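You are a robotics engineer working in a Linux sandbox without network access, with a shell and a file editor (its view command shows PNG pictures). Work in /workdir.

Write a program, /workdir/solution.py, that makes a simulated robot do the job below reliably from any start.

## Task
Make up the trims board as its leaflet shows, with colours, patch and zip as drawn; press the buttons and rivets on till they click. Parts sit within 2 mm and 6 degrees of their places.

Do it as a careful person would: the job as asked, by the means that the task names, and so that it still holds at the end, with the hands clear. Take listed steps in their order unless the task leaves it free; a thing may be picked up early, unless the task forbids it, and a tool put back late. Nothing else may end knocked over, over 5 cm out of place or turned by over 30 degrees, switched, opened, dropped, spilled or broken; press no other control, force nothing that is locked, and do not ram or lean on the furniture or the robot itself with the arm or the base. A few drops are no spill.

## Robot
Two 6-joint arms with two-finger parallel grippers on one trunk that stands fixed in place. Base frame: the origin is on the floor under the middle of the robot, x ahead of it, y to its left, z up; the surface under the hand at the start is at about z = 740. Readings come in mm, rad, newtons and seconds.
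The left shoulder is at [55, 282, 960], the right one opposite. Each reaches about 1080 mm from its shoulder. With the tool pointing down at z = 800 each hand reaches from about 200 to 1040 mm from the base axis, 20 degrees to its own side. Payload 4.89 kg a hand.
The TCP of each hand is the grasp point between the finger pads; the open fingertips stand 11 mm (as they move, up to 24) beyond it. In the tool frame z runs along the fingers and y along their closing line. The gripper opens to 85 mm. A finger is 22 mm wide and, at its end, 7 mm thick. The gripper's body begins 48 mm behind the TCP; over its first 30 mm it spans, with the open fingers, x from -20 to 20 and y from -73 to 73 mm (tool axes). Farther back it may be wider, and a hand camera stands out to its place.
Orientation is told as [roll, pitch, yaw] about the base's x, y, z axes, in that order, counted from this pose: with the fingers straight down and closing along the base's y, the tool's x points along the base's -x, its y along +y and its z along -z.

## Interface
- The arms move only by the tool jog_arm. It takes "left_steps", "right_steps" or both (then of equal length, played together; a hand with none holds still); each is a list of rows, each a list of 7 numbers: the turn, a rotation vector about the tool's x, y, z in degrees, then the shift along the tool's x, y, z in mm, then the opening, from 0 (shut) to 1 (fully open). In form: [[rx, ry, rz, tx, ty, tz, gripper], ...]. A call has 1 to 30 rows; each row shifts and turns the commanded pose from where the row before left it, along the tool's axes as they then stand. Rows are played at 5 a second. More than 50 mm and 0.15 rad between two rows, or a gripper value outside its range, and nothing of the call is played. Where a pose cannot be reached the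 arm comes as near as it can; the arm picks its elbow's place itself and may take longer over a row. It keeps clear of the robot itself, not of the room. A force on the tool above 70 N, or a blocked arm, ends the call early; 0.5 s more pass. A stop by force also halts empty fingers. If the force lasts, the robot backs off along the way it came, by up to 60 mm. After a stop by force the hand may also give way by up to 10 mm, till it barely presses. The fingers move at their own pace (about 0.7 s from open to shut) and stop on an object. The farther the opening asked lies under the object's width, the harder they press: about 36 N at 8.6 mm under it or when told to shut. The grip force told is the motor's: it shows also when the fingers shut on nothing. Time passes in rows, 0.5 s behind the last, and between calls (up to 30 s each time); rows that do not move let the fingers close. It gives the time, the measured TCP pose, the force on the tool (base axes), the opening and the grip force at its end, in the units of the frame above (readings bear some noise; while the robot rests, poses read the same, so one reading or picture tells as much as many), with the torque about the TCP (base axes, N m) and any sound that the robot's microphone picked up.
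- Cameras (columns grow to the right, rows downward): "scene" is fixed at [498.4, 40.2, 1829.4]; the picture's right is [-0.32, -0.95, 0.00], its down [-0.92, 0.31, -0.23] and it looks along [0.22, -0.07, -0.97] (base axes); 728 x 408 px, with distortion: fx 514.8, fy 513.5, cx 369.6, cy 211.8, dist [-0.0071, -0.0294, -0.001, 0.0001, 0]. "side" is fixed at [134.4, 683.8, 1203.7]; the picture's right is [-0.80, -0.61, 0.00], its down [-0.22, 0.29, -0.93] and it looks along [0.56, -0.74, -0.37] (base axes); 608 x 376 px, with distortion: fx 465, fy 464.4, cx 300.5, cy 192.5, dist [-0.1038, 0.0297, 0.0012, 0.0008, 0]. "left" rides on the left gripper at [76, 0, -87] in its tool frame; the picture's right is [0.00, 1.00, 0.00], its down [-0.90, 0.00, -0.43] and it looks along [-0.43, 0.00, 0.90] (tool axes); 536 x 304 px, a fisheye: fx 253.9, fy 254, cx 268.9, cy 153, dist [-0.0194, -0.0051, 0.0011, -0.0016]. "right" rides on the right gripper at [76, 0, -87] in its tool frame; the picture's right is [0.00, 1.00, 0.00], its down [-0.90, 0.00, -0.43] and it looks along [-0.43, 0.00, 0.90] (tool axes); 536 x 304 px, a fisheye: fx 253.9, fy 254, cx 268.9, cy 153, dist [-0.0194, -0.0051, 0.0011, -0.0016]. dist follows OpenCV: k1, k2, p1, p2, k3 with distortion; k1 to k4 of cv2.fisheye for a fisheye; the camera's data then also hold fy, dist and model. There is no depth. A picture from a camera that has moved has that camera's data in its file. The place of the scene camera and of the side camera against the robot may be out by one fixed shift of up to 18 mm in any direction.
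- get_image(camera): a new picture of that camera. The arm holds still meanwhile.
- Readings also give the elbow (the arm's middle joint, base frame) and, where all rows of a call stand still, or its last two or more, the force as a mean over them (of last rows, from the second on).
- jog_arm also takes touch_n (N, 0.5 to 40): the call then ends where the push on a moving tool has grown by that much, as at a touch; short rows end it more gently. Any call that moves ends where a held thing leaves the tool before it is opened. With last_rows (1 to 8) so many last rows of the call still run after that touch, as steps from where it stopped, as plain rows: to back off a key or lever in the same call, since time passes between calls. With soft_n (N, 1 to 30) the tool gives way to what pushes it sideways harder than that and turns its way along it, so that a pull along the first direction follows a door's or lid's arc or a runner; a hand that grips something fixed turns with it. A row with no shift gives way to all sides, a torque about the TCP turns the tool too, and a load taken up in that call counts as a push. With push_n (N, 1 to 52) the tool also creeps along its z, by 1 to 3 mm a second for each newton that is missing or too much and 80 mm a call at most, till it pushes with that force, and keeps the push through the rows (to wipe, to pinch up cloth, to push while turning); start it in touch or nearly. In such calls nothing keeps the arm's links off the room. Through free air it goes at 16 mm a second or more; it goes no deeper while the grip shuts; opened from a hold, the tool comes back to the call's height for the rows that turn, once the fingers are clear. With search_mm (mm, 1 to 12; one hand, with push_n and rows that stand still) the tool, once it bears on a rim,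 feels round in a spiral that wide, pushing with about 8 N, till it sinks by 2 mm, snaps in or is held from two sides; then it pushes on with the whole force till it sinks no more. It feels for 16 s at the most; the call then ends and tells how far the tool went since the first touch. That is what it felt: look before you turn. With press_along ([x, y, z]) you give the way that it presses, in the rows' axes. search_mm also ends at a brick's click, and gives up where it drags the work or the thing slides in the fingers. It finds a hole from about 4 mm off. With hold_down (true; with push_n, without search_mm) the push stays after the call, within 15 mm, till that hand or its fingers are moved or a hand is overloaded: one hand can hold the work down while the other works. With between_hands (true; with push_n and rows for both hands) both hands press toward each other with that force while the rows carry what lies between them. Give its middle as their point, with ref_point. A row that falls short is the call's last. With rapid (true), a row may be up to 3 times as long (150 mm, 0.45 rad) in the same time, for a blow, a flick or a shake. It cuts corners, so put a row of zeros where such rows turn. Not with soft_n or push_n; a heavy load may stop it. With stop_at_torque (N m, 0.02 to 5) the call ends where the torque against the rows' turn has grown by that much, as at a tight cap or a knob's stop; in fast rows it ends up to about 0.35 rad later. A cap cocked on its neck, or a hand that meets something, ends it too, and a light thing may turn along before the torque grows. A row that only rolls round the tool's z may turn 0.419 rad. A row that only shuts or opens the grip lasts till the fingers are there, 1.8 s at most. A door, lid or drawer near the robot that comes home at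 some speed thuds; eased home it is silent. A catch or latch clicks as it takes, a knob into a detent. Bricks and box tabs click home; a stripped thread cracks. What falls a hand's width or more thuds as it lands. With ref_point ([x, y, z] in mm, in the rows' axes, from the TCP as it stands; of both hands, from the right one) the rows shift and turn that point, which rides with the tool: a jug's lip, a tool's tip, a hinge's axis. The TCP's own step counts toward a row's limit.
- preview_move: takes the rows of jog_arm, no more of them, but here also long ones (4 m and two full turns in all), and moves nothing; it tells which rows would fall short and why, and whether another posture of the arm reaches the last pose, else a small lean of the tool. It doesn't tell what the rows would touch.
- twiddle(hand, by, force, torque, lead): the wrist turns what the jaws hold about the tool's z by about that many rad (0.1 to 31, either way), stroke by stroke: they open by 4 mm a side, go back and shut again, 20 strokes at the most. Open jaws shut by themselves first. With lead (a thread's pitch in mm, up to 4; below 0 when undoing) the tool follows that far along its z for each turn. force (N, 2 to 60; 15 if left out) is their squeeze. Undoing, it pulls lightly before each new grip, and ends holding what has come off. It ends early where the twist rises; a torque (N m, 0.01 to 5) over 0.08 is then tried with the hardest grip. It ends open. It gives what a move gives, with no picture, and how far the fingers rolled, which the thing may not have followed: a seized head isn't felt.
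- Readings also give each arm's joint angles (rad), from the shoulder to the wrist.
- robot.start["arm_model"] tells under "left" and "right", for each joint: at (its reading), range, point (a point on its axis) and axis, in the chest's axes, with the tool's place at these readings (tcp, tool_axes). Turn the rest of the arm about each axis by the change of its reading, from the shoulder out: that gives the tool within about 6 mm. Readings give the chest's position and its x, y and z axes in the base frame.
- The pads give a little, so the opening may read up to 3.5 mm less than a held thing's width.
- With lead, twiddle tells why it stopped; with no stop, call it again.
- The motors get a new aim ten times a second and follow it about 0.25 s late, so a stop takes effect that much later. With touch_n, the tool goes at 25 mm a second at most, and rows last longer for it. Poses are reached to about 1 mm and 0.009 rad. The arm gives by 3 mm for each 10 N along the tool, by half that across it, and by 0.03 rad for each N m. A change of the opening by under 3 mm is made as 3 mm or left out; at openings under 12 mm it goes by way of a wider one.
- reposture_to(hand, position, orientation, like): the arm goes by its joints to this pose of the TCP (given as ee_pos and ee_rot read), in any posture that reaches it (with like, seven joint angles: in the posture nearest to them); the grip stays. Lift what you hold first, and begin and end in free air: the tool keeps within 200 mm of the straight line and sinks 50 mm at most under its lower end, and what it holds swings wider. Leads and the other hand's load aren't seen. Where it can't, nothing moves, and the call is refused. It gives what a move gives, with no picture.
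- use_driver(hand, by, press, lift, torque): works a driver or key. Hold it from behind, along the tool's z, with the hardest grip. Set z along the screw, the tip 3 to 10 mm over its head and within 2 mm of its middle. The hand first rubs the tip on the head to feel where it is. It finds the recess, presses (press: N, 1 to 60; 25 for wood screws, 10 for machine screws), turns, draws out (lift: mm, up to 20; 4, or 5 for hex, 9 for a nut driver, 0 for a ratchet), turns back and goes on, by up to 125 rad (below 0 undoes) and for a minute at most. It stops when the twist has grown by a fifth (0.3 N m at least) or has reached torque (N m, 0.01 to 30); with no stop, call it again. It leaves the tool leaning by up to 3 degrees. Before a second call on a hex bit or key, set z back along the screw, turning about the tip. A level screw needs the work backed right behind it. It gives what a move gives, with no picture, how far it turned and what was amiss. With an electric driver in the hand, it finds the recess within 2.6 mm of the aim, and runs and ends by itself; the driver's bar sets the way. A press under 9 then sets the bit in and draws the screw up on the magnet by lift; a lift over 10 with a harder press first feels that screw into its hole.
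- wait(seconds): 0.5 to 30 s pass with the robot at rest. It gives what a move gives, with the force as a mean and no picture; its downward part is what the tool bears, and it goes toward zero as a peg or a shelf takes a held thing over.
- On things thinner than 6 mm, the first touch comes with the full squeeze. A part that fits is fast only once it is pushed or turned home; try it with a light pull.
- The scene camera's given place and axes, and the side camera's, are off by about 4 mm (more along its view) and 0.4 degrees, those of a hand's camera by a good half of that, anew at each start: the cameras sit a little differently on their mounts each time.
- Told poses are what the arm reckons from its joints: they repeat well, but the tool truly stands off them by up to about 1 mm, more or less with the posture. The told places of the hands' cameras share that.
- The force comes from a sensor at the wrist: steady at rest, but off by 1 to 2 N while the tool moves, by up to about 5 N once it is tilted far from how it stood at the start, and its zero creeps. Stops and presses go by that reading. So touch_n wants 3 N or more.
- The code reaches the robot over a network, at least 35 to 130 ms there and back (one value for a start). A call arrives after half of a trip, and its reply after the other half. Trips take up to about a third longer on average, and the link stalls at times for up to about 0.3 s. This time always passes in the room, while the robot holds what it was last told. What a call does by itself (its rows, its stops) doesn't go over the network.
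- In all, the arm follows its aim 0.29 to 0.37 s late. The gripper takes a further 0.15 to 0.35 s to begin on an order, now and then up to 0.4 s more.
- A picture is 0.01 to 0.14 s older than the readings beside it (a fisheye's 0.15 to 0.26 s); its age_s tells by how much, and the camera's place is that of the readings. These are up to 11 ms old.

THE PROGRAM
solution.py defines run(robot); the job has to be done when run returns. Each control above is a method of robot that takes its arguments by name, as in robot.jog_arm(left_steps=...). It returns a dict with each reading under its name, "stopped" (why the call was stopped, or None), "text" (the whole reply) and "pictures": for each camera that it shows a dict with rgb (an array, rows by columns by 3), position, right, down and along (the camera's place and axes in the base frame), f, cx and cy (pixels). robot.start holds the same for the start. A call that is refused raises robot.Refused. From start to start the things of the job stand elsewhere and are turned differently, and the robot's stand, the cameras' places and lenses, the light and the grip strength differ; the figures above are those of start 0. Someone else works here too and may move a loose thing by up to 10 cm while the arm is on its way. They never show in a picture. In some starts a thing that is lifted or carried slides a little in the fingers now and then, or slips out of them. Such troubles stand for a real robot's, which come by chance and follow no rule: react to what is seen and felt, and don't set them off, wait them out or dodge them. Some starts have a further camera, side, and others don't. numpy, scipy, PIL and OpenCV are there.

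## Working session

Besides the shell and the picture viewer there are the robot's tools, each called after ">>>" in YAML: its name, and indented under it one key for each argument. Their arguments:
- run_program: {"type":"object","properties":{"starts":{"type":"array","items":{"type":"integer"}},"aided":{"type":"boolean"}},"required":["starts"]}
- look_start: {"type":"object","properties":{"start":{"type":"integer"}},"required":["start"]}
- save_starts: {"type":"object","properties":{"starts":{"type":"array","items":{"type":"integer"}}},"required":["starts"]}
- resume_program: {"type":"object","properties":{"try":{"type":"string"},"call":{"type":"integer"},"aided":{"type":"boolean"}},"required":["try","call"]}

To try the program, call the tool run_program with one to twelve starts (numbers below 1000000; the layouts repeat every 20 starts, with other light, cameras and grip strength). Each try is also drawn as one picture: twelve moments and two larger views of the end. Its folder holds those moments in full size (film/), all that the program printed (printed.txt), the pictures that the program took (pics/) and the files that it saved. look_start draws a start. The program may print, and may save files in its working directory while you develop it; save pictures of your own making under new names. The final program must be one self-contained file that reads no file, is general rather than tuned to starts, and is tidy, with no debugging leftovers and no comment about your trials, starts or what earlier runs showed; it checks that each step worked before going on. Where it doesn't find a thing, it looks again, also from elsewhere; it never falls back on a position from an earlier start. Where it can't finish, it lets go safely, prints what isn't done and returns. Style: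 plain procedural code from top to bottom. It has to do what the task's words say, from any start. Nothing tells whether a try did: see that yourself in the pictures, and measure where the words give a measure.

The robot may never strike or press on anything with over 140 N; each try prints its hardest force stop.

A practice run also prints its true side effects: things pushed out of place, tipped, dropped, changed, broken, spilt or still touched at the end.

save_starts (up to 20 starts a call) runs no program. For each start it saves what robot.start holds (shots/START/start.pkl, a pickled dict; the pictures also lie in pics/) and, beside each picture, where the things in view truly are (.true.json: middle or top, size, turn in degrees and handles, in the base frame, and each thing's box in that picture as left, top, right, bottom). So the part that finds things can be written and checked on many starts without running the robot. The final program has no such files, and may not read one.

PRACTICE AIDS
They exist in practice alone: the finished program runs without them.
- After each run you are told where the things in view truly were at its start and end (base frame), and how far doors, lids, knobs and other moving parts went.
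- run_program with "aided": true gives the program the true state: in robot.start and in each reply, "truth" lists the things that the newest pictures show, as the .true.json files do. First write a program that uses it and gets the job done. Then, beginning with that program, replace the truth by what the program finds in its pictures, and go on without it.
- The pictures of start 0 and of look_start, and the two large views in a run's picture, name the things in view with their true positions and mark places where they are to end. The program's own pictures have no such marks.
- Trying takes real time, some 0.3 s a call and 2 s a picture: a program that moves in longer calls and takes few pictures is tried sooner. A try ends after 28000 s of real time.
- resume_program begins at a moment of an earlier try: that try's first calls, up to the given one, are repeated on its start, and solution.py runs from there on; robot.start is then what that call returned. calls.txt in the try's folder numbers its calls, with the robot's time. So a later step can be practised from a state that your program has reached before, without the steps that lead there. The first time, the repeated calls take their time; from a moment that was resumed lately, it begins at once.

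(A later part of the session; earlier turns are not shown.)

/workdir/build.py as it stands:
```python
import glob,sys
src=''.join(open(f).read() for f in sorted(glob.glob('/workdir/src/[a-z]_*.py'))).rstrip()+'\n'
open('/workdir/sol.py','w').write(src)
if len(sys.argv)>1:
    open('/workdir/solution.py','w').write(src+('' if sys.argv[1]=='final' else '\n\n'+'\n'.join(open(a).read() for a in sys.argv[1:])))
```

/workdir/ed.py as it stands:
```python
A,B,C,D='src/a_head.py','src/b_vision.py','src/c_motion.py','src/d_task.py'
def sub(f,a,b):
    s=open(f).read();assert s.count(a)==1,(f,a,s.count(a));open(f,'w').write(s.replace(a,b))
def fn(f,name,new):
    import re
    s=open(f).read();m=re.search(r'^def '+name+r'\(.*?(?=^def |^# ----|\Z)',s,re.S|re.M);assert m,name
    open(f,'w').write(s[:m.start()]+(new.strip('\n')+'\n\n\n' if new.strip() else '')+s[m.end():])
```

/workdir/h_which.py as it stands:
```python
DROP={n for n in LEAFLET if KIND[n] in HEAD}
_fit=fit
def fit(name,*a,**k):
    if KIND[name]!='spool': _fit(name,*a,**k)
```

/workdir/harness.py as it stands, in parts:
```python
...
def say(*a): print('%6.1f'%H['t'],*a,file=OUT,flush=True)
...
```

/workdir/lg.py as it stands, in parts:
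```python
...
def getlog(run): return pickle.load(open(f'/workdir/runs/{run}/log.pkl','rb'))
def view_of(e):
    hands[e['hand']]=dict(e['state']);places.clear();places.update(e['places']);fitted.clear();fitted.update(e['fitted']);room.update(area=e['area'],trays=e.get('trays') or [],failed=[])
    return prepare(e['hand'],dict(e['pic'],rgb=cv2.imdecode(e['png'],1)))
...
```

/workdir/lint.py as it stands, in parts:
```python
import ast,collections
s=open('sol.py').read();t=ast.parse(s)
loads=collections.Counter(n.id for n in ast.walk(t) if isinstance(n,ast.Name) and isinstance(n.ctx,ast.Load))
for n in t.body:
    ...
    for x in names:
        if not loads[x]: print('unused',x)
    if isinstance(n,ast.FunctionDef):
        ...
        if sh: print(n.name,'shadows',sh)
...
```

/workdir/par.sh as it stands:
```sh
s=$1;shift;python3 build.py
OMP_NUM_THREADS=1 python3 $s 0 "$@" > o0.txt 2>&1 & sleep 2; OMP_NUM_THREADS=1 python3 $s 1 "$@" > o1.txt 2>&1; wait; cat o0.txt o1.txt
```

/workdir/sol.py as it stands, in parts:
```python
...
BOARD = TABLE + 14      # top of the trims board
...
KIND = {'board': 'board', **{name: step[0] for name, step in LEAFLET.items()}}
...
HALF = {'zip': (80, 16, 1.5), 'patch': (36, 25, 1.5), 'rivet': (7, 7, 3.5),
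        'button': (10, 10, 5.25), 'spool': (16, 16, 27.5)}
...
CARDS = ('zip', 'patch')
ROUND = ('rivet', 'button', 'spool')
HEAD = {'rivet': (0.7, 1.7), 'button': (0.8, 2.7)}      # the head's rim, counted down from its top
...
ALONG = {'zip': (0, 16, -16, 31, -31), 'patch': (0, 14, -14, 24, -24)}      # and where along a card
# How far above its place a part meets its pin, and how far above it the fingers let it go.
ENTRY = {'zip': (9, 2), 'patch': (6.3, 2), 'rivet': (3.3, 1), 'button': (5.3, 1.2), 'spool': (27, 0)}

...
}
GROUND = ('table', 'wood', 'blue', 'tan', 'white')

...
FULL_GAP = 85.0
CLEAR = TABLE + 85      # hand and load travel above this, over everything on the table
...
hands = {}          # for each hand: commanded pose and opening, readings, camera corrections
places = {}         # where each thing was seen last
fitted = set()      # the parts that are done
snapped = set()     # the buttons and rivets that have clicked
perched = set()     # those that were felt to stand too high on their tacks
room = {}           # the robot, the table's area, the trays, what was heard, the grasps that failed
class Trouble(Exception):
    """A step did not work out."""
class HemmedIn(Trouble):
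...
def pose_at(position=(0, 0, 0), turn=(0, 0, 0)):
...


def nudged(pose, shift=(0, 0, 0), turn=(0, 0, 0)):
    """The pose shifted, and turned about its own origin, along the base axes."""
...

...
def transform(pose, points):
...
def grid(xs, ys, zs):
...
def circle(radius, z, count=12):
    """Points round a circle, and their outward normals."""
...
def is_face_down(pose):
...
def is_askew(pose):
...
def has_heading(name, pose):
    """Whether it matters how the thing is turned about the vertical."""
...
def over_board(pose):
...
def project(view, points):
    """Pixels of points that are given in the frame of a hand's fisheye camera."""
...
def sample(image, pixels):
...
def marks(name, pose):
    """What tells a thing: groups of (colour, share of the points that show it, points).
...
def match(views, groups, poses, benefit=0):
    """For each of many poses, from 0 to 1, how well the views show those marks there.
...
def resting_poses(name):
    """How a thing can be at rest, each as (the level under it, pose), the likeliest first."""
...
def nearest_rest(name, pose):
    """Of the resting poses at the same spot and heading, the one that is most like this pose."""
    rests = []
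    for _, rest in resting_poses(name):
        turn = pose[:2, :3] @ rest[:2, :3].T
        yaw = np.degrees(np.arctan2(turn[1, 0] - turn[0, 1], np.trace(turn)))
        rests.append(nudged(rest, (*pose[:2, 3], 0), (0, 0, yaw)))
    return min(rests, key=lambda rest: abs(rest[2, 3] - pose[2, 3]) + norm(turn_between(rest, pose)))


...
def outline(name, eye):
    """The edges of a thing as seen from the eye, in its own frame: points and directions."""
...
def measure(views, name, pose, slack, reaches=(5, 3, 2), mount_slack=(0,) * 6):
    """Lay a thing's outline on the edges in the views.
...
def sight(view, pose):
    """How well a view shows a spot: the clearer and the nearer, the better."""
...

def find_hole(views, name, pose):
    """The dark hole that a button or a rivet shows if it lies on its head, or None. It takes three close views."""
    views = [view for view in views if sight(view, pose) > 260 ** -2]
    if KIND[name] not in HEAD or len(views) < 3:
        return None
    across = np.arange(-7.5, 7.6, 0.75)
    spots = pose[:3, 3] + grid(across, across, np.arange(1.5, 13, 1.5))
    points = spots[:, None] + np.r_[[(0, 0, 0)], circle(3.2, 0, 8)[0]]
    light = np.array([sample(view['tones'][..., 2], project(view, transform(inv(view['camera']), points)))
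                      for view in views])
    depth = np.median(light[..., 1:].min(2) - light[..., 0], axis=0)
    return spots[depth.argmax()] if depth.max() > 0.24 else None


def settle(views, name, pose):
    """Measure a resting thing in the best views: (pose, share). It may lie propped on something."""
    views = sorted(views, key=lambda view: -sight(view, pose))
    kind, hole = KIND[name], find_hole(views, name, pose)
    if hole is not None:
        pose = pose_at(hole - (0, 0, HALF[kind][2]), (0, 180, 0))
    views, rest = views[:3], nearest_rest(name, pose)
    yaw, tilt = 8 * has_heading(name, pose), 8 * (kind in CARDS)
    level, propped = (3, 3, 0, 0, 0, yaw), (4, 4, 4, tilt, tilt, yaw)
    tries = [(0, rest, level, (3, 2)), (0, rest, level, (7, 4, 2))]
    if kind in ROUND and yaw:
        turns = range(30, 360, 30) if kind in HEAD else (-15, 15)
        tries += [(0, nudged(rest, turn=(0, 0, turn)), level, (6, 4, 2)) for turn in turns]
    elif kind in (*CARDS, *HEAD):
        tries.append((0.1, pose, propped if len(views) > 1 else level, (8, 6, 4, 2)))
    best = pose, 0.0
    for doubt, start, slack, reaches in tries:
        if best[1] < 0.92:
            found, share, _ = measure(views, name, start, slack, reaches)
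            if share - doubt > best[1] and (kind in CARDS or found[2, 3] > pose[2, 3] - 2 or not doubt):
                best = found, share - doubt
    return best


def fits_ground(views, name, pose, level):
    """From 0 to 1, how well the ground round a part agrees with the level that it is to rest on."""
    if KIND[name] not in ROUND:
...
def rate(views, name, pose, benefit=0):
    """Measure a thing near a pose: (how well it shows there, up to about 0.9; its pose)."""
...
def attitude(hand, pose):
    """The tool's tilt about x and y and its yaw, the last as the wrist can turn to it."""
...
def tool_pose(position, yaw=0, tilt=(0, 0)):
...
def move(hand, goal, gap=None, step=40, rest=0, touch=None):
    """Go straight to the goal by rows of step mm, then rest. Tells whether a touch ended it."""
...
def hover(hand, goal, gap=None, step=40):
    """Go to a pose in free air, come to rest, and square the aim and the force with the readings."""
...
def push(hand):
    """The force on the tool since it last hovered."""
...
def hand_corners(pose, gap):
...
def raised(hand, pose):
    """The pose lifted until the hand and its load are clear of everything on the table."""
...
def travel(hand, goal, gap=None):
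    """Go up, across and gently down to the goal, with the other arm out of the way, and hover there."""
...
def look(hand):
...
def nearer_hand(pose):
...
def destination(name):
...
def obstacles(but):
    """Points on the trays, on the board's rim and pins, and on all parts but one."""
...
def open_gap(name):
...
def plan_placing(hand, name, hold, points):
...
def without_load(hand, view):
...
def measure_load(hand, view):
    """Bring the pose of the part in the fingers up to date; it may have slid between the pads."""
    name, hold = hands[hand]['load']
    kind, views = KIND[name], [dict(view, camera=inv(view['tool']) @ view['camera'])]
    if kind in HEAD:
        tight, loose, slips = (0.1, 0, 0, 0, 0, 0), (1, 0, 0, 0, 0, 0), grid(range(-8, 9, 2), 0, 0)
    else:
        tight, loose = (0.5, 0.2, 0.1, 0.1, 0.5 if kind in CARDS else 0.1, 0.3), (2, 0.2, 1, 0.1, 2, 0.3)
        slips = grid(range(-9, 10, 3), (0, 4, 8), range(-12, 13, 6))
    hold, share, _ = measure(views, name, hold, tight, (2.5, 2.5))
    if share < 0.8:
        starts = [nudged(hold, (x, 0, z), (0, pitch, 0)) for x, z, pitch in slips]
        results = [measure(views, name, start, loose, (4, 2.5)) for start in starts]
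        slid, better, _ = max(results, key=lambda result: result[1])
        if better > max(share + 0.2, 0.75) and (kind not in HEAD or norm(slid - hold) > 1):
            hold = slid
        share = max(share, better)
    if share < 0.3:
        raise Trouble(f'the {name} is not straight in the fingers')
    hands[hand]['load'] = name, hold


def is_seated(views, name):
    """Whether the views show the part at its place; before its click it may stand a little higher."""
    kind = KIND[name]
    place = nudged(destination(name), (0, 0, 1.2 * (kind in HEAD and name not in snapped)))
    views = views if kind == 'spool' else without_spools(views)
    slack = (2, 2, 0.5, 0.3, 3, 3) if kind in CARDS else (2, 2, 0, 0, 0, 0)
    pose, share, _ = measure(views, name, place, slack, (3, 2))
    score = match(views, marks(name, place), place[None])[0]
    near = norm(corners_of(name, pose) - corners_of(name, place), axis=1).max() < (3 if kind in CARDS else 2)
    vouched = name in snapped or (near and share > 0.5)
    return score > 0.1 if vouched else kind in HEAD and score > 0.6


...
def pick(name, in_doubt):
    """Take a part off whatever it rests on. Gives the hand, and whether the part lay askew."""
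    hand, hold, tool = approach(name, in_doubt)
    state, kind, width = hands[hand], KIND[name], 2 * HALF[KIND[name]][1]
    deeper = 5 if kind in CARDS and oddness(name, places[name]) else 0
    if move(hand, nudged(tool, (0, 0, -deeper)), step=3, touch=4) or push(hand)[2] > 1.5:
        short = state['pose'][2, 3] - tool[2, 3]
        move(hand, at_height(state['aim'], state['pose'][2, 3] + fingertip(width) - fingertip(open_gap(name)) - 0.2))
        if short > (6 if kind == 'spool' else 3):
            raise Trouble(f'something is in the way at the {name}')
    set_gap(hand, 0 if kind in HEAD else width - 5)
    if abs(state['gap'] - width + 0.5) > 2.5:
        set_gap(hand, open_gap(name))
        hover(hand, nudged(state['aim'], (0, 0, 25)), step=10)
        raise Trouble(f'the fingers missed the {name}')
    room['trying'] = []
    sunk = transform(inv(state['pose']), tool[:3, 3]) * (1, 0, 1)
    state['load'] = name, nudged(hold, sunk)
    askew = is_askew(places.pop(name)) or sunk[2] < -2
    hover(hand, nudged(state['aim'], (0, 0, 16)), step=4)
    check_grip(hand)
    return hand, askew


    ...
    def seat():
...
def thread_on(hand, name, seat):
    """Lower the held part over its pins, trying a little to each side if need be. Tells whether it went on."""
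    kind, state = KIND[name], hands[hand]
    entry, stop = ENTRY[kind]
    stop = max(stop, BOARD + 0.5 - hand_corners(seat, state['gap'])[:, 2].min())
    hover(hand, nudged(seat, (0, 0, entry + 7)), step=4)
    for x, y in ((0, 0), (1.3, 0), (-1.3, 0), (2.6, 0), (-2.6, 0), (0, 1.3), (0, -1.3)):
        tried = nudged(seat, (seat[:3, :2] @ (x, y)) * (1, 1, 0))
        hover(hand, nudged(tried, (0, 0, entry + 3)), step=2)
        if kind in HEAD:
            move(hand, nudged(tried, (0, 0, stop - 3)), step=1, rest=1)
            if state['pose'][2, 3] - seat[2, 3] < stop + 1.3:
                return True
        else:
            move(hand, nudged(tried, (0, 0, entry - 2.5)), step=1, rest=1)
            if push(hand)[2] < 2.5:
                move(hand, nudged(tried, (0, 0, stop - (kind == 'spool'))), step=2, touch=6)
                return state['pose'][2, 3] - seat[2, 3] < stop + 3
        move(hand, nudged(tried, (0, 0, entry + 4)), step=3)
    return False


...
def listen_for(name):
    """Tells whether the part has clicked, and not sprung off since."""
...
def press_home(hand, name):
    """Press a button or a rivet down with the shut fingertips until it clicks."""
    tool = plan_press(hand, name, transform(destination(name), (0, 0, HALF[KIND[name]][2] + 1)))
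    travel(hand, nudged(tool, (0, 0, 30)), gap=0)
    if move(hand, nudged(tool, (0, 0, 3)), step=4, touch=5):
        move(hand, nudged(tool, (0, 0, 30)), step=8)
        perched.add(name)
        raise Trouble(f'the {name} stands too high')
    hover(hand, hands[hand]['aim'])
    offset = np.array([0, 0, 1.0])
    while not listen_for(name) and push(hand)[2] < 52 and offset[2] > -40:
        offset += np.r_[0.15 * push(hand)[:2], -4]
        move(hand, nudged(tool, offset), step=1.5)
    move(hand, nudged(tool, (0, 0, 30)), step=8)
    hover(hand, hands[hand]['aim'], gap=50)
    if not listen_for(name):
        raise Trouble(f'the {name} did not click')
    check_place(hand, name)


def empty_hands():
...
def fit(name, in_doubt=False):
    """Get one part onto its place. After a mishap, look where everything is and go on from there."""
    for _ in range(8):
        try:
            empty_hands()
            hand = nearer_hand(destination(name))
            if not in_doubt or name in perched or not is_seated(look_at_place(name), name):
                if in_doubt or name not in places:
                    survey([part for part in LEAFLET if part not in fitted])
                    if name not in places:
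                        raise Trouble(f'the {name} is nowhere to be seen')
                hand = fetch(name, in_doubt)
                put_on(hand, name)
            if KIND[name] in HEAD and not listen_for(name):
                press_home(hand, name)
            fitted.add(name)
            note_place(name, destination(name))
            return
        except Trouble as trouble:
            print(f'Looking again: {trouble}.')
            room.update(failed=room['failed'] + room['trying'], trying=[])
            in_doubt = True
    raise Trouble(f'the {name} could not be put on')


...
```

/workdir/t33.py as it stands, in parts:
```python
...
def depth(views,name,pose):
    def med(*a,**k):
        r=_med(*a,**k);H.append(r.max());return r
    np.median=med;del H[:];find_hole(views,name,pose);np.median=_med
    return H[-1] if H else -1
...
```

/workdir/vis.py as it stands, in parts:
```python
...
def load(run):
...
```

```bash
cd /workdir && cat > e41.py <<'E'
from ed import *
fn(B,'find_hole','''
def find_hole(views, name, pose):
    """The hole that a button or a rivet shows if it lies on its head: (how dark it is, where).

    That takes three close views; without them the darkness is not a number.
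    """
    views = [view for view in views if sight(view, pose) > 260 ** -2]
    if KIND[name] not in HEAD or len(views) < 3:
        return np.nan, None
    across = np.arange(-7.5, 7.6, 0.75)
    spots = pose[:3, 3] + grid(across, across, np.arange(1.5, 13, 1.5))
    points = spots[:, None] + np.r_[[(0, 0, 0)], circle(3.2, 0, 8)[0]]
    light = np.array([sample(view['tones'][..., 2], project(view, transform(inv(view['camera']), points)))
                      for view in views])
    darkness = np.median(light[..., 1:].min(2) - light[..., 0], axis=0)
    return darkness.max(), spots[darkness.argmax()]
''')
sub(B,'''    views = sorted(views, key=lambda view: -sight(view, pose))
    kind, hole = KIND[name], find_hole(views, name, pose)
    if hole is not None:
        pose = pose_at(hole - (0, 0, HALF[kind][2]), (0, 180, 0))
    views, rest = views[:3], nearest_rest(name, pose)
''','''    kind, (darkness, hole) = KIND[name], find_hole(views, name, pose)
    if darkness > DARK_HOLE:
        pose = pose_at(hole - (0, 0, HALF[kind][2]), (0, 180, 0))
    rest = nearest_rest(name, pose)
    views = sorted(views, key=lambda view: -sight(view, pose))[:3]
''')
sub(B,'''                best = found, share - doubt
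    return best
''','''                best = found, share - doubt
    return best[0], best[1] * (0.7 if is_face_down(pose) and darkness < DARK_HOLE / 2 else 1)
''')
sub(A,'''GROUND = (''','''DARK_HOLE = 0.24        # how much darker than its rim, in log brightness, a shank's hole is at least
GROUND = (''')
sub(B,'''    rests = []
    for _, rest in resting_poses(name):''','''    on_card = any((abs(transform(inv(places[card]), pose[:3, 3])) < HALF[card])[:2].all()
                  for card in fitted.intersection(CARDS))
    rests = []
    for _, rest in resting_poses(name):''')
sub(B,"nudged(rest, (*pose[:2, 3], 0), (0, 0, yaw))","nudged(rest, (*pose[:2, 3], 3 * on_card), (0, 0, yaw))")
E
python3 e41.py; bash par.sh t33.py; cat > t34.py <<'E'
from lg import *
D=pickle.load(open('studs.pkl','rb'))
d=[d for d in D if d['i']==161][0];V=[view_of(e) for e in d['es']];n=d['name'];p=pose_at(d['true']['centre'])
print(places[n][:3,3],p[:3,3],rate(V,n,p)[0],[match(V,[g],p[None]) for g in marks(n,p)],settle(V,n,p)[1])
for v in V: print(np.array([sample(v['tones'][...,k],project(v,transform(inv(v['camera'])@p,circle(5,5,4)[0]))).mean() for k in range(3)]))
E
python3 t34.py
```

```text
026 114 522 black 150 762.0  | [-0.8 -0.5 -2.8] 0 h0.08 | [-0.9 -0.6 -2.8] 0 h0.13
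026 114 686 black 150 762.0  | [-1.9 -1.6  4.3] 180 h0.32 | [-1.2 -2.9 -1.1] 49 h0.24
026 114 478 black 180 764.0  | [-1.4 -2.4  0.5] 180 h0.26 | [-1.4 -2.5  0.7] 180 h0.52
022 rt7 80 copper 0 761.0  | [28.9 87.9 -3.5] 0 h-1.00 | [28.9 87.9 -3.5] 0 h0.11
022 rt7 143 copper 0 761.0  | [26.1 76.2 -1.3] 61 h-1.00 | [26.2 76.7 -1.3] 61 h0.16
022 rt1 41 copper 61 754.0  | [-0.6 -2.3 -0.3] 0 h0.11 | [-0.5 -0.8 -0.3] 61 h0.07
027 117 81 copper 61 746.0  | [-0.9 -0.6 -2.5] 0 h0.11 | [-0.9 -0.6 -2.5] 0 h0.08
022 t16 138 silver 152 763.0  | [-2.1 -1.5 -2.1] 49 h0.23 | [0.3 1.  3.7] 180 h0.53
026 114 642 black 150 762.0  | [-1.6 -1.1 -2.8] 0 h0.14 | [-1.8 -1.1 -2.8] 0 h0.16
026 114 422 black 180 759.0  | [8.6 2.6 0.2] 180 h0.63 | [8.8 2.6 0.2] 180 h0.67
026 114 569 black 180 764.0  | [-0.4 -2.4  0.1] 180 h0.55 | [-0.4 -2.3 -0. ] 180 h0.60
022 rt7 117 copper 0 761.0  | [-0.4  0.2  4.7] 180 h0.07 | [63.  41.5 -1.3] 61 h0.09
022 t16 161 silver 0 761.0  LOST
022 t16 116 silver 148 764.0  | [-0.1 -0.4  2.5] 180 h0.57 | [-0.3  0.2  2.1] 180 h0.62
022 t16 124 silver 155 763.0  | [ 0.7 -0.3  1.3] 180 h0.70 | [ 0.6 -0.2  1.2] 180 h0.81
[761.01 203.11 767.4 ] [761. 204. 761.] 0.36752736012666537 [array([0.14]), array([0.99]), array([1.])] 0.9513888888888888
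[ 0.04 -0.01 -0.93]
[ 0.04 -0.01 -0.74]
[ 0.04 -0.02 -0.99]
```

```bash
cd /workdir && cat > e42.py <<'E'
from ed import *
fn(B,'settle','''
def settle(views, name, pose):
    """Measure a resting thing in the best views: (pose, share). It may lie propped on something."""
    kind, (darkness, hole) = KIND[name], find_hole(views, name, pose)
    if darkness > DARK_HOLE:
        pose = pose_at(hole - (0, 0, HALF[kind][2]), (0, 180, 0))
    elif darkness < DARK_HOLE / 2 and is_face_down(pose):
        pose = nearest_rest(name, pose_at(pose[:3, 3] - (0, 0, HALF[kind][2])))
    rest = nearest_rest(name, pose)
    views = sorted(views, key=lambda view: -sight(view, pose))[:3]
    yaw, tilt = 8 * has_heading(name, pose), 8 * (kind in CARDS)
    level, propped = (3, 3, 0, 0, 0, yaw), (4, 4, 4, tilt, tilt, yaw)
    tries = [(0, rest, level, (3, 2)), (0, rest, level, (7, 4, 2))]
    if kind in ROUND and yaw:
        turns = range(30, 360, 30) if kind in HEAD else (-15, 15)
        tries += [(0, nudged(rest, turn=(0, 0, turn)), level, (6, 4, 2)) for turn in turns]
    elif kind in (*CARDS, *HEAD):
        tries.append((0.1, pose, propped if len(views) > 1 else level, (8, 6, 4, 2)))
    best = pose, 0.0
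    for doubt, start, slack, reaches in tries:
        if best[1] < 0.92:
            found, share, _ = measure(views, name, start, slack, reaches)
            if share - doubt > best[1] and (kind in CARDS or found[2, 3] > pose[2, 3] - 2 or not doubt):
                best = found, share - doubt
    return best
''')
sub(D,'''    return score > 0.1 if vouched else kind in HEAD and score > 0.6
''','''    if name not in snapped and find_hole(views, name, place)[0] > DARK_HOLE:
        return False
    return score > 0.1 if vouched else kind in HEAD and score > 0.6
''')
sub(D,'''    if abs(state['gap'] - width + 0.5) > 2.5:
        set_gap''','''    if not (6.3 if kind in HEAD else width - 3) < state['gap'] < width + 2:
        set_gap''')
sub(D,'''    askew = is_askew(places.pop(name)) or sunk[2] < -2
''','''    pose = places.pop(name)
    askew = is_askew(pose) or sunk[2] < -2 or (kind in HEAD and over_board(pose))
''')
sub(D,"Gives the hand, and whether the part lay askew.","Gives the hand, and whether the part may have lain askew.")
sub(D,'''    if not listen_for(name):
        raise Trouble(f'the {name} did not click')''','''    if not listen_for(name):
        perched.add(name)
        raise Trouble(f'the {name} did not click')''')
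sub(A,"# those that were felt to stand too high on their tacks","# those that were felt not to sit rightly on their tacks")
sub(D,'''            if state['pose'][2, 3] - seat[2, 3] < stop + 1.3:
                return True
''','')
sub(D,'''                return state['pose'][2, 3] - seat[2, 3] < stop + 3
''','''        if state['pose'][2, 3] - seat[2, 3] < min(stop + 3, (entry + stop) / 2 + 0.2):
            return True
''')
sub(D,'''    for _ in range(8):
        try:
            empty_hands()''','''    for _ in range(12):
        try:
            empty_hands()''')
sub(D,'''        results = [measure(views, name, start, loose, (4, 2.5)) for start in starts]
        slid, better, _ = max(results, key=lambda result: result[1])
''','''        results = [measure(views, name, start, loose, (4, 2.5)) for start in starts]
        eye = views[0]['camera'][:3, 3]
        slid, better, _ = max(results, key=lambda fit: fit[1] ** 2 * len(outline(name, transform(inv(fit[0]), eye))[0]))
''')
E
python3 e42.py; bash par.sh t33.py; grep -n "def thread_on" -A22 sol.py
```

```text
026 114 522 black 150 762.0  | [-0.8 -0.5 -2.8] 0 h0.08 | [-0.9 -0.6 -2.8] 0 h0.13
026 114 686 black 150 762.0  | [-1.9 -1.6  4.3] 180 h0.32 | [-1.2 -2.9 -1.1] 49 h0.24
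026 114 478 black 180 764.0  | [-1.4 -2.4  0.5] 180 h0.26 | [-1.4 -2.5  0.7] 180 h0.52
022 rt1 41 copper 61 754.0  | [-0.6 -2.3 -0.3] 0 h0.11 | [-0.5 -0.8 -0.3] 61 h0.07
027 117 81 copper 61 746.0  | [-0.9 -0.6 -2.5] 0 h0.11 | [-0.9 -0.6 -2.5] 0 h0.08
022 t16 138 silver 152 763.0  | [-2.1 -1.5 -2.1] 49 h0.23 | [0.3 1.  3.7] 180 h0.53
026 114 642 black 150 762.0  | [-1.6 -1.1 -2.8] 0 h0.14 | [-1.8 -1.1 -2.8] 0 h0.16
026 114 422 black 180 759.0  | [8.6 2.6 0.2] 180 h0.63 | [8.8 2.6 0.2] 180 h0.67
026 114 569 black 180 764.0  | [-0.4 -2.4  0.1] 180 h0.55 | [-0.4 -2.3 -0. ] 180 h0.60
022 t16 116 silver 148 764.0  | [-0.1 -0.4  2.5] 180 h0.57 | [-0.3  0.2  2.1] 180 h0.62
022 t16 124 silver 155 763.0  | [ 0.7 -0.3  1.3] 180 h0.70 | [ 0.6 -0.2  1.2] 180 h0.81
1404:def thread_on(hand, name, seat):
1405-    """Lower the held part over its pins, trying a little to each side if need be. Tells whether it went on."""
1406-    kind, state = KIND[name], hands[hand]
1407-    entry, stop = ENTRY[kind]
1408-    stop = max(stop, BOARD + 0.5 - hand_corners(seat, state['gap'])[:, 2].min())
1409-    hover(hand, nudged(seat, (0, 0, entry + 7)), step=4)
1410-    for x, y in ((0, 0), (1.3, 0), (-1.3, 0), (2.6, 0), (-2.6, 0), (0, 1.3), (0, -1.3)):
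1411-        tried = nudged(seat, (seat[:3, :2] @ (x, y)) * (1, 1, 0))
1412-        hover(hand, nudged(tried, (0, 0, entry + 3)), step=2)
1413-        if kind in HEAD:
1414-            move(hand, nudged(tried, (0, 0, stop - 3)), step=1, rest=1)
1415-        else:
1416-            move(hand, nudged(tried, (0, 0, entry - 2.5)), step=1, rest=1)
1417-            if push(hand)[2] < 2.5:
1418-                move(hand, nudged(tried, (0, 0, stop - (kind == 'spool'))), step=2, touch=6)
1419-        if state['pose'][2, 3] - seat[2, 3] < min(stop + 3, (entry + stop) / 2 + 0.2):
1420-            return True
1421-        move(hand, nudged(tried, (0, 0, entry + 4)), step=3)
1422-    return False
1423-
1424-
1425-def put_on(hand, name):
1426-    room['heard'].clear()
```

```bash
cd /workdir && cat > e43.py <<'E'
from ed import *
fn(D,'thread_on','''
def thread_on(hand, name, seat):
    """Lower the held part over its pins, trying a little to each side if need be. Tells whether it went on."""
    kind, state = KIND[name], hands[hand]
    entry, stop, allowance = ENTRY[kind]
    stop = max(stop, BOARD + 0.5 - hand_corners(seat, state['gap'])[:, 2].min())
    hover(hand, nudged(seat, (0, 0, entry + 7)), step=4)
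    for x, y in ((0, 0), (1.3, 0), (-1.3, 0), (2.6, 0), (-2.6, 0), (0, 1.3), (0, -1.3)):
        tried = nudged(seat, (seat[:3, :2] @ (x, y)) * (1, 1, 0))
        hover(hand, nudged(tried, (0, 0, entry + 3)), step=2)
        move(hand, nudged(tried, (0, 0, stop - 3 if kind in HEAD else entry - 2.5)), step=1, rest=1)
        entered = kind in HEAD or push(hand)[2] < 2.5
        if entered and kind not in HEAD:
            move(hand, nudged(tried, (0, 0, stop - (kind == 'spool'))), step=2, touch=6)
        if entered and state['pose'][2, 3] - seat[2, 3] < stop + allowance:
            return True
        move(hand, nudged(tried, (0, 0, entry + 4)), step=3)
    return False
''')
sub(A,'''# How far above its place a part meets its pin, and how far above it the fingers let it go.
ENTRY = {'zip': (9, 2), 'patch': (6.3, 2), 'rivet': (3.3, 1), 'button': (5.3, 1.2), 'spool': (27, 0)}''',
'''# How far above its place a part meets its pin, where the fingers let it go, and how much higher still will do.
ENTRY = {'zip': (9, 2, 3), 'patch': (6.3, 2, 3), 'rivet': (3.3, 1, 1.3),
         'button': (5.3, 1.2, 2.2), 'spool': (27, 0, 8)}''')
E
python3 e43.py
cat > h_drop2.py <<'E'
# practice of recovery: the harness itself lets each chosen part go once on its way
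_line_up=line_up;DROPPED=set()
def line_up(hand,name):
    if name in DROPPED or name not in DROP: return _line_up(hand,name)
    DROPPED.add(name);st=hands[hand];rng=np.random.default_rng(int(abs(st['pose'][0,3])*100))
    _,turn=plan_placing(hand,name,st['load'][1],obstacles(name));goal=raised(hand,nudged(destination(name)@turn@inv(st['load'][1]),(0,0,75)))
    a=raised(hand,st['aim']);move(hand,a)
    ends=[np.r_[p[:3,3],attitude(hand,p)] for p in (a,goal)];d=norm((ends[1]-ends[0])[:3]);f=min(1,rng.uniform(0,1.15))
    at=lambda f:(lambda q:tool_pose(q[:3],q[5],q[3:5]))(ends[0]+np.clip(f,0,1)*(ends[1]-ends[0]))
    move(hand,at(f-80/d))
    st['load']=None
    move(hand,at(f+40/d),gap=open_gap(name),step=int(rng.choice([20,40])),rest=3)
    say('  LET GO');raise Trouble('practice')
_cv=close_views
def close_views(pose):
    v=_cv(pose)
    if 'approach' in H['stack'] and KIND[H['name']] in HEAD and EXTRA:
        H['stack'].append('extra')
        for yaw,aside in((60,-75),(-60,75)):
            p=transform(pose_at(pose[:3,3],(0,0,yaw)),(25,aside,0))
            look_from(nearer_hand(pose),(min(p[0],room['area'][1,0]-20),p[1],CLEAR+25),yaw)
        H['stack'].pop()
    return v
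def look_from(hand, position,yaw=0):
    travel(hand, tool_pose(position,yaw), None if hands[hand]['load'] else FULL_GAP)
    return without_load(hand, look(hand))
EXTRA=1
def check_all(): pass
E
python3 build.py harness.py h_which.py h_drop2.py; python3 lint.py; tail -22 harness.py; python3 - <<'E'
from lg import *
for yaw,aside in((60,-75),(-60,75)):
    p=transform(pose_at((0,0,0),(0,0,yaw)),(25,aside,0));print(p,transform(tool_pose(p,yaw),(76,0,-87)))
L=getlog('027_start117');e=L[155];v=view_of(e);measure_load(e['hand'],v);print(hands[e['hand']]['load'][1])
E
```

```text
measure long 35
unused run
1529 lines
wrap('set_gap',lambda r,b,h,g:say('  gap',hands[h]['gap'],'tip z %.1f'%hand_corners(hands[h]['pose'],hands[h]['gap'])[:,2].min(),'F',push(h)) if H['stack'][-1:]==['pick'] and (push(h)[2]>3 or abs(hands[h]['gap']-2*HALF[KIND[H['name']]][1])>2) else None)
wrap('pick',None);wrap('calibrate',lambda r,b,h:say('calibrated',h,'%.2f'%H['share']) if H['share']<.95 else 0)
for n in('press_home','line_up','put_on','fetch','check_all','close_views','look_at_place'):wrap(n)
wrap('slide_free',lambda r,b,n:say('  SLID',b[:3,3],places[n][:3,3]),lambda n:places[n])
wrap('set_down',lambda r,b,h:say('  set down',b,places[b][:3,3]),lambda h:hands[h]['load'][0])
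wrap('is_seated',lambda r,b,v,n:None if r or H['share']<.3 else say('  NOT seated',n,'sh %.2f'%H['share'],'pic',len(LOG)-1))
wrap('find_nearby',lambda r,b,v,n:say('  nearby moved %.1f'%r,'pic',len(LOG)-1,tr(n,places[n]),'zz %.2f'%places[n][2,2]) if r>4 else None)
real_run=run
def run(robot):
    try: real_run(Spy(robot))
    except Exception: say(traceback.format_exc());print('CRASH')
    T=robot.get_image(camera='scene').get('truth') or []
    b=[t for t in T if t['name']=='trims board']
    if b:
        Bp=pose_at((*b[0]['centre'][:2],BOARD),(0,0,b[0]['yaw']));o=[]
        for n,(k,_,p) in LEAFLET.items():
            d=transform(Bp,p);t=min([t for t in T if t['name']==TN[k]],key=lambda t:norm(t['centre']-d),default=None)
            if t is None: o.append(n+' unseen');continue
            e=norm((t['centre']-d)[:2]);dz=t['centre'][2]-dict(zip=758,patch=755,button=759,rivet=761,spool=781)[k]
            if e>2.2 or abs(dz)>.6 or t['tilt']%180>2 or k in CARDS and abs((t['yaw']-b[0]['yaw']+180)%360-180)>2: o.append(f"{n} {e:.1f} dz {dz} tilt {t['tilt']}")
        say('RESULT',o or 'ok')
    say('END cpu %.0f'%time.process_time(),'pics',len(LOG),sorted(set(LEAFLET)-fitted));pickle.dump(LOG,open('log.pkl','wb'))
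[ 77.45 -15.85   0.  ] [ 39.45 -81.67  87.  ]
[77.45 15.85  0.  ] [39.45 81.67 87.  ]
[[-0.96 -0.    0.28 -7.77]
 [-0.    1.    0.    0.19]
 [-0.28  0.   -0.96 28.99]
 [ 0.    0.    0.    1.  ]]
```

>>> run_program:
  starts: [200,203,205,208,211,214]
  aided: true

```text
start 200: the program ran to its end; ended at 1267 s after 682 calls; force stops 0; side effects: none; picture: runs/028_start200/film.png
truly, at the start (base frame, mm): trims board middle [654.0, -29.0, 761.0], turned 92.0 degrees; sample spool middle [778.0, -370.0, 775.0], turned 149.0 degrees; sample spool middle [671.0, -209.0, 775.0], turned 98.0 degrees; sample spool middle [639.0, -368.0, 755.0], turned 90.0 degrees; waist patch middle [676.0, 242.0, 758.0], turned -106.0 degrees; zip card middle [723.0, -291.0, 761.0], turned -86.0 degrees; tack button middle [774.0, 240.0, 761.0], turned -106.0 degrees; tack button middle [801.0, 337.0, 761.0], turned -106.0 degrees; tack button middle [761.0, 192.0, 761.0], turned -106.0 degrees; tack button middle [788.0, 288.0, 761.0], turned -106.0 degrees; patch rivet middle [710.0, 362.0, 759.0], turned -106.0 degrees; patch rivet middle [698.0, 319.0, 759.0], turned -106.0 degrees; button board middle [728.0, 279.0, 749.0], turned -106.0 degrees; spool board middle [768.0, -288.0, 750.0], turned -86.0 degrees; tension bar leaflet middle [1004.0, 195.0, 873.0], turned -90.0 degrees
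truly, at the end (base frame, mm): trims board middle [654.0, -29.0, 761.0], turned 92.0 degrees; sample spool middle [778.0, -370.0, 775.0], turned 149.0 degrees; sample spool middle [671.0, -209.0, 775.0], turned 98.0 degrees; sample spool middle [639.0, -368.0, 755.0], turned 90.0 degrees; waist patch middle [695.0, 59.0, 755.0], turned 92.0 degrees; zip card middle [657.0, -69.0, 758.0], turned 92.0 degrees; tack button middle [716.0, -131.0, 759.0], turned -52.0 degrees; tack button middle [714.0, -89.0, 759.0], turned -47.0 degrees; tack button middle [712.0, -47.0, 759.0], turned 115.0 degrees; tack button middle [711.0, -5.0, 759.0], turned -81.0 degrees; patch rivet middle [694.0, 86.0, 761.0], turned -118.0 degrees; patch rivet middle [696.0, 34.0, 761.0], turned -104.0 degrees; button board middle [728.0, 279.0, 749.0], turned -106.0 degrees; spool board middle [768.0, -288.0, 750.0], turned -86.0 degrees
Looking again: practice.
Looking again: practice.
Looking again: practice.
Looking again: practice.
Looking again: practice.
Looking again: the black button is not where it was.
Looking again: practice.
Not done: yellow spool, white spool, green spool

start 203: the program ran to its end; ended at 1264 s after 679 calls; force stops 0; side effects: none; picture: runs/028_start203/film.png
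truly, at the start (base frame, mm): trims board middle [690.0, -95.0, 761.0], turned 3.0 degrees; sample spool middle [843.0, -272.0, 755.0], turned -34.0 degrees; sample spool middle [864.0, -375.0, 775.0], turned 53.0 degrees; sample spool middle [829.0, -449.0, 775.0], turned 122.0 degrees; waist patch middle [749.0, 85.0, 758.0], turned -79.0 degrees; zip card middle [723.0, -359.0, 761.0], turned -128.0 degrees; tack button middle [837.0, 129.0, 761.0], turned -79.0 degrees; tack button middle [817.0, 227.0, 761.0], turned -79.0 degrees; tack button middle [847.0, 80.0, 761.0], turned -79.0 degrees; tack button middle [827.0, 178.0, 761.0], turned -79.0 degrees; patch rivet middle [724.0, 208.0, 759.0], turned -79.0 degrees; patch rivet middle [733.0, 164.0, 759.0], turned -79.0 degrees; button board middle [778.0, 142.0, 749.0], turned -79.0 degrees; spool board middle [759.0, -387.0, 750.0], turned -128.0 degrees
truly, at the end (base frame, mm): trims board middle [690.0, -95.0, 761.0], turned 3.0 degrees; sample spool middle [843.0, -272.0, 755.0], turned -34.0 degrees; sample spool middle [864.0, -375.0, 775.0], turned 53.0 degrees; sample spool middle [829.0, -449.0, 775.0], turned 122.0 degrees; waist patch middle [779.0, -136.0, 755.0], turned 3.0 degrees; zip card middle [650.0, -99.0, 758.0], turned 3.0 degrees; tack button middle [588.0, -158.0, 759.0], turned 139.0 degrees; tack button middle [630.0, -156.0, 759.0], turned 88.0 degrees; tack button middle [672.0, -154.0, 759.0], turned -26.0 degrees; tack button middle [714.0, -152.0, 759.0], turned 20.0 degrees; patch rivet middle [805.0, -134.0, 761.0], turned -110.0 degrees; patch rivet middle [754.0, -137.0, 761.0], turned -106.0 degrees; spool board middle [759.0, -387.0, 750.0], turned -128.0 degrees
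Looking again: practice.
Looking again: practice.
Looking again: practice.
Looking again: practice.
Looking again: practice.
Looking again: practice.
Not done: yellow spool, white spool, green spool

start 205: the program ran to its end; ended at 1467 s after 797 calls; force stops 0; side effects: none; picture: runs/028_start205/film.png
truly, at the start (base frame, mm): trims board middle [760.0, -32.0, 761.0], turned -151.0 degrees; sample spool middle [862.0, -345.0, 775.0], turned -91.0 degrees; sample spool middle [914.0, -242.0, 775.0], turned -93.0 degrees; sample spool middle [911.0, -307.0, 775.0], turned -93.0 degrees; waist patch middle [817.0, 190.0, 758.0], turned -92.0 degrees; zip card middle [816.0, -302.0, 761.0], turned -93.0 degrees; tack button middle [913.0, 212.0, 761.0], turned -92.0 degrees; tack button middle [916.0, 312.0, 761.0], turned -92.0 degrees; tack button middle [912.0, 163.0, 761.0], turned -92.0 degrees; tack button middle [914.0, 262.0, 761.0], turned -92.0 degrees; patch rivet middle [821.0, 315.0, 759.0], turned -92.0 degrees; patch rivet middle [820.0, 270.0, 759.0], turned -92.0 degrees; button board middle [859.0, 239.0, 749.0], turned -92.0 degrees; spool board middle [861.0, -304.0, 750.0], turned -93.0 degrees
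truly, at the end (base frame, mm): trims board middle [760.0, -32.0, 761.0], turned -151.0 degrees; sample spool middle [862.0, -345.0, 775.0], turned -91.0 degrees; sample spool middle [914.0, -242.0, 775.0], turned -93.0 degrees; sample spool middle [911.0, -307.0, 775.0], turned -93.0 degrees; waist patch middle [662.0, -36.0, 755.0], turned -150.0 degrees; zip card middle [794.0, -11.0, 758.0], turned -151.0 degrees; tack button middle [823.0, 70.0, 759.0], turned 161.0 degrees; tack button middle [787.0, 49.0, 759.0], turned 123.0 degrees; tack button middle [750.0, 29.0, 759.0], turned -38.0 degrees; tack button middle [713.0, 8.0, 759.0], turned -128.0 degrees; patch rivet middle [640.0, -49.0, 761.0], turned 174.0 degrees; patch rivet middle [685.0, -23.0, 761.0], turned 87.0 degrees
Looking again: practice.
Looking again: practice.
Looking again: practice.
Looking again: practice.
Looking again: the silver button is not where it was.
Looking again: the silver button is not where it was.
Looking again: practice.
Looking again: practice.
Not done: yellow spool, white spool, green spool

start 208: the program ran to its end; ended at 1208 s after 624 calls; force stops 0; side effects: none; picture: runs/028_start208/film.png
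truly, at the start (base frame, mm): trims board middle [721.0, -77.0, 761.0], turned 171.0 degrees; sample spool middle [861.0, -444.0, 775.0], turned 104.0 degrees; sample spool middle [918.0, -287.0, 767.0], turned 48.0 degrees; sample spool middle [809.0, -422.0, 775.0], turned 111.0 degrees; waist patch middle [793.0, 113.0, 758.0], turned -83.0 degrees; zip card middle [762.0, -438.0, 761.0], turned -83.0 degrees; tack button middle [885.0, 148.0, 761.0], turned -83.0 degrees; tack button middle [874.0, 248.0, 761.0], turned -83.0 degrees; tack button middle [891.0, 99.0, 761.0], turned -83.0 degrees; tack button middle [879.0, 198.0, 761.0], turned -83.0 degrees; patch rivet middle [779.0, 237.0, 759.0], turned -83.0 degrees; patch rivet middle [784.0, 192.0, 759.0], turned -83.0 degrees; spool board middle [806.0, -432.0, 750.0], turned -83.0 degrees; button board middle [827.0, 167.0, 749.0], turned -83.0 degrees
truly, at the end (base frame, mm): trims board middle [720.0, -78.0, 761.0], turned 172.0 degrees; sample spool middle [861.0, -444.0, 775.0], turned 104.0 degrees; sample spool middle [918.0, -287.0, 767.0], turned 48.0 degrees; sample spool middle [809.0, -422.0, 775.0], turned 111.0 degrees; waist patch middle [640.0, -22.0, 755.0], turned 172.0 degrees; zip card middle [760.0, -81.0, 758.0], turned 172.0 degrees; tack button middle [832.0, -36.0, 759.0], turned -119.0 degrees; tack button middle [791.0, -30.0, 759.0], turned -85.0 degrees; tack button middle [749.0, -24.0, 759.0], turned 66.0 degrees; tack button middle [708.0, -18.0, 759.0], turned 100.0 degrees; patch rivet middle [615.0, -17.0, 761.0], turned 91.0 degrees; patch rivet middle [666.0, -25.0, 761.0], turned 48.0 degrees; spool board middle [806.0, -432.0, 750.0], turned -83.0 degrees
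Looking again: practice.
Looking again: practice.
Looking again: practice.
Looking again: practice.
Looking again: the silver button is not where it was.
Looking again: practice.
Looking again: practice.
Not done: yellow spool, white spool, green spool

start 211: the program ran to its end; ended at 1486 s after 755 calls; force stops 0; side effects: none; picture: runs/028_start211/film.png
truly, at the start (base frame, mm): trims board middle [693.0, 31.0, 761.0], turned -112.0 degrees; sample spool middle [583.0, -273.0, 755.0], turned -90.0 degrees; sample spool middle [586.0, -167.0, 755.0], turned -94.0 degrees; sample spool middle [820.0, -356.0, 775.0], turned -162.0 degrees; waist patch middle [646.0, 287.0, 758.0], turned -89.0 degrees; zip card middle [687.0, -271.0, 761.0], turned -87.0 degrees; tack button middle [740.0, 313.0, 761.0], turned -89.0 degrees; tack button middle [739.0, 413.0, 761.0], turned -89.0 degrees; tack button middle [741.0, 263.0, 761.0], turned -89.0 degrees; tack button middle [739.0, 363.0, 761.0], turned -89.0 degrees; patch rivet middle [644.0, 412.0, 759.0], turned -89.0 degrees; patch rivet middle [644.0, 367.0, 759.0], turned -89.0 degrees; button board middle [685.0, 337.0, 749.0], turned -89.0 degrees; spool board middle [732.0, -268.0, 750.0], turned -87.0 degrees; tension bar leaflet middle [954.0, 245.0, 873.0], turned -90.0 degrees
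truly, at the end (base frame, mm): trims board middle [693.0, 30.0, 761.0], turned -112.0 degrees; sample spool middle [583.0, -273.0, 755.0], turned -90.0 degrees; sample spool middle [586.0, -167.0, 755.0], turned -94.0 degrees; sample spool middle [820.0, -356.0, 775.0], turned -162.0 degrees; waist patch middle [620.0, -34.0, 755.0], turned -112.0 degrees; zip card middle [707.0, 68.0, 758.0], turned -112.0 degrees; tack button middle [679.0, 149.0, 759.0], turned -95.0 degrees; tack button middle [663.0, 110.0, 759.0], turned -78.0 degrees; tack button middle [647.0, 71.0, 759.0], turned 30.0 degrees; tack button middle [632.0, 32.0, 759.0], turned -1.0 degrees; patch rivet middle [610.0, -58.0, 761.0], turned 2.0 degrees; patch rivet middle [629.0, -10.0, 761.0], turned 129.0 degrees; button board middle [685.0, 337.0, 749.0], turned -89.0 degrees; spool board middle [732.0, -268.0, 750.0], turned -87.0 degrees
Looking again: practice.
Looking again: practice.
Looking again: the second rivet is not where it was.
Looking again: practice.
Looking again: practice.
Looking again: practice.
Looking again: something is in the way at the black button.
Looking again: practice.
Not done: yellow spool, white spool, green spool

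start 214: the program ran to its end; ended at 1653 s after 861 calls; force stops 0; side effects: none; picture: runs/028_start214/film.png
truly, at the start (base frame, mm): trims board middle [677.0, -30.0, 761.0], turned -178.0 degrees; sample spool middle [824.0, -338.0, 775.0], turned 175.0 degrees; sample spool middle [636.0, -165.0, 755.0], turned -178.0 degrees; sample spool middle [766.0, -450.0, 755.0], turned 9.0 degrees; waist patch middle [666.0, 207.0, 758.0], turned -98.0 degrees; zip card middle [685.0, -300.0, 761.0], turned -90.0 degrees; tack button middle [764.0, 218.0, 761.0], turned -98.0 degrees; tack button middle [778.0, 317.0, 761.0], turned -98.0 degrees; tack button middle [756.0, 168.0, 761.0], turned -98.0 degrees; tack button middle [771.0, 267.0, 761.0], turned -98.0 degrees; patch rivet middle [684.0, 331.0, 759.0], turned -98.0 degrees; patch rivet middle [678.0, 286.0, 759.0], turned -98.0 degrees; spool board middle [730.0, -300.0, 750.0], turned -90.0 degrees; button board middle [713.0, 251.0, 749.0], turned -98.0 degrees; trims board leaflet middle [954.0, -245.0, 873.0], turned -90.0 degrees; tension bar leaflet middle [954.0, 195.0, 873.0], turned -90.0 degrees
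truly, at the end (base frame, mm): trims board middle [677.0, -30.0, 761.0], turned -178.0 degrees; sample spool middle [824.0, -338.0, 775.0], turned 175.0 degrees; sample spool middle [636.0, -165.0, 755.0], turned -178.0 degrees; sample spool middle [766.0, -450.0, 755.0], turned 9.0 degrees; waist patch middle [588.0, 11.0, 755.0], turned -178.0 degrees; zip card middle [718.0, -27.0, 758.0], turned -178.0 degrees; tack button middle [780.0, 32.0, 759.0], turned -144.0 degrees; tack button middle [738.0, 30.0, 759.0], turned 121.0 degrees; tack button middle [696.0, 28.0, 759.0], turned 37.0 degrees; tack button middle [654.0, 27.0, 759.0], turned -58.0 degrees; patch rivet middle [615.0, 12.0, 761.0], turned 27.0 degrees; patch rivet middle [563.0, 10.0, 761.0], turned 45.0 degrees; spool board middle [730.0, -300.0, 750.0], turned -90.0 degrees; button board middle [713.0, 252.0, 749.0], turned -99.0 degrees
Looking again: practice.
Looking again: practice.
Looking again: the left hand lost its part.
Looking again: the left hand lost its part.
Looking again: practice.
Looking again: practice.
Looking again: practice.
Looking again: the black button is not where it was.
Looking again: practice.
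Not done: yellow spool, white spool, green spool
```

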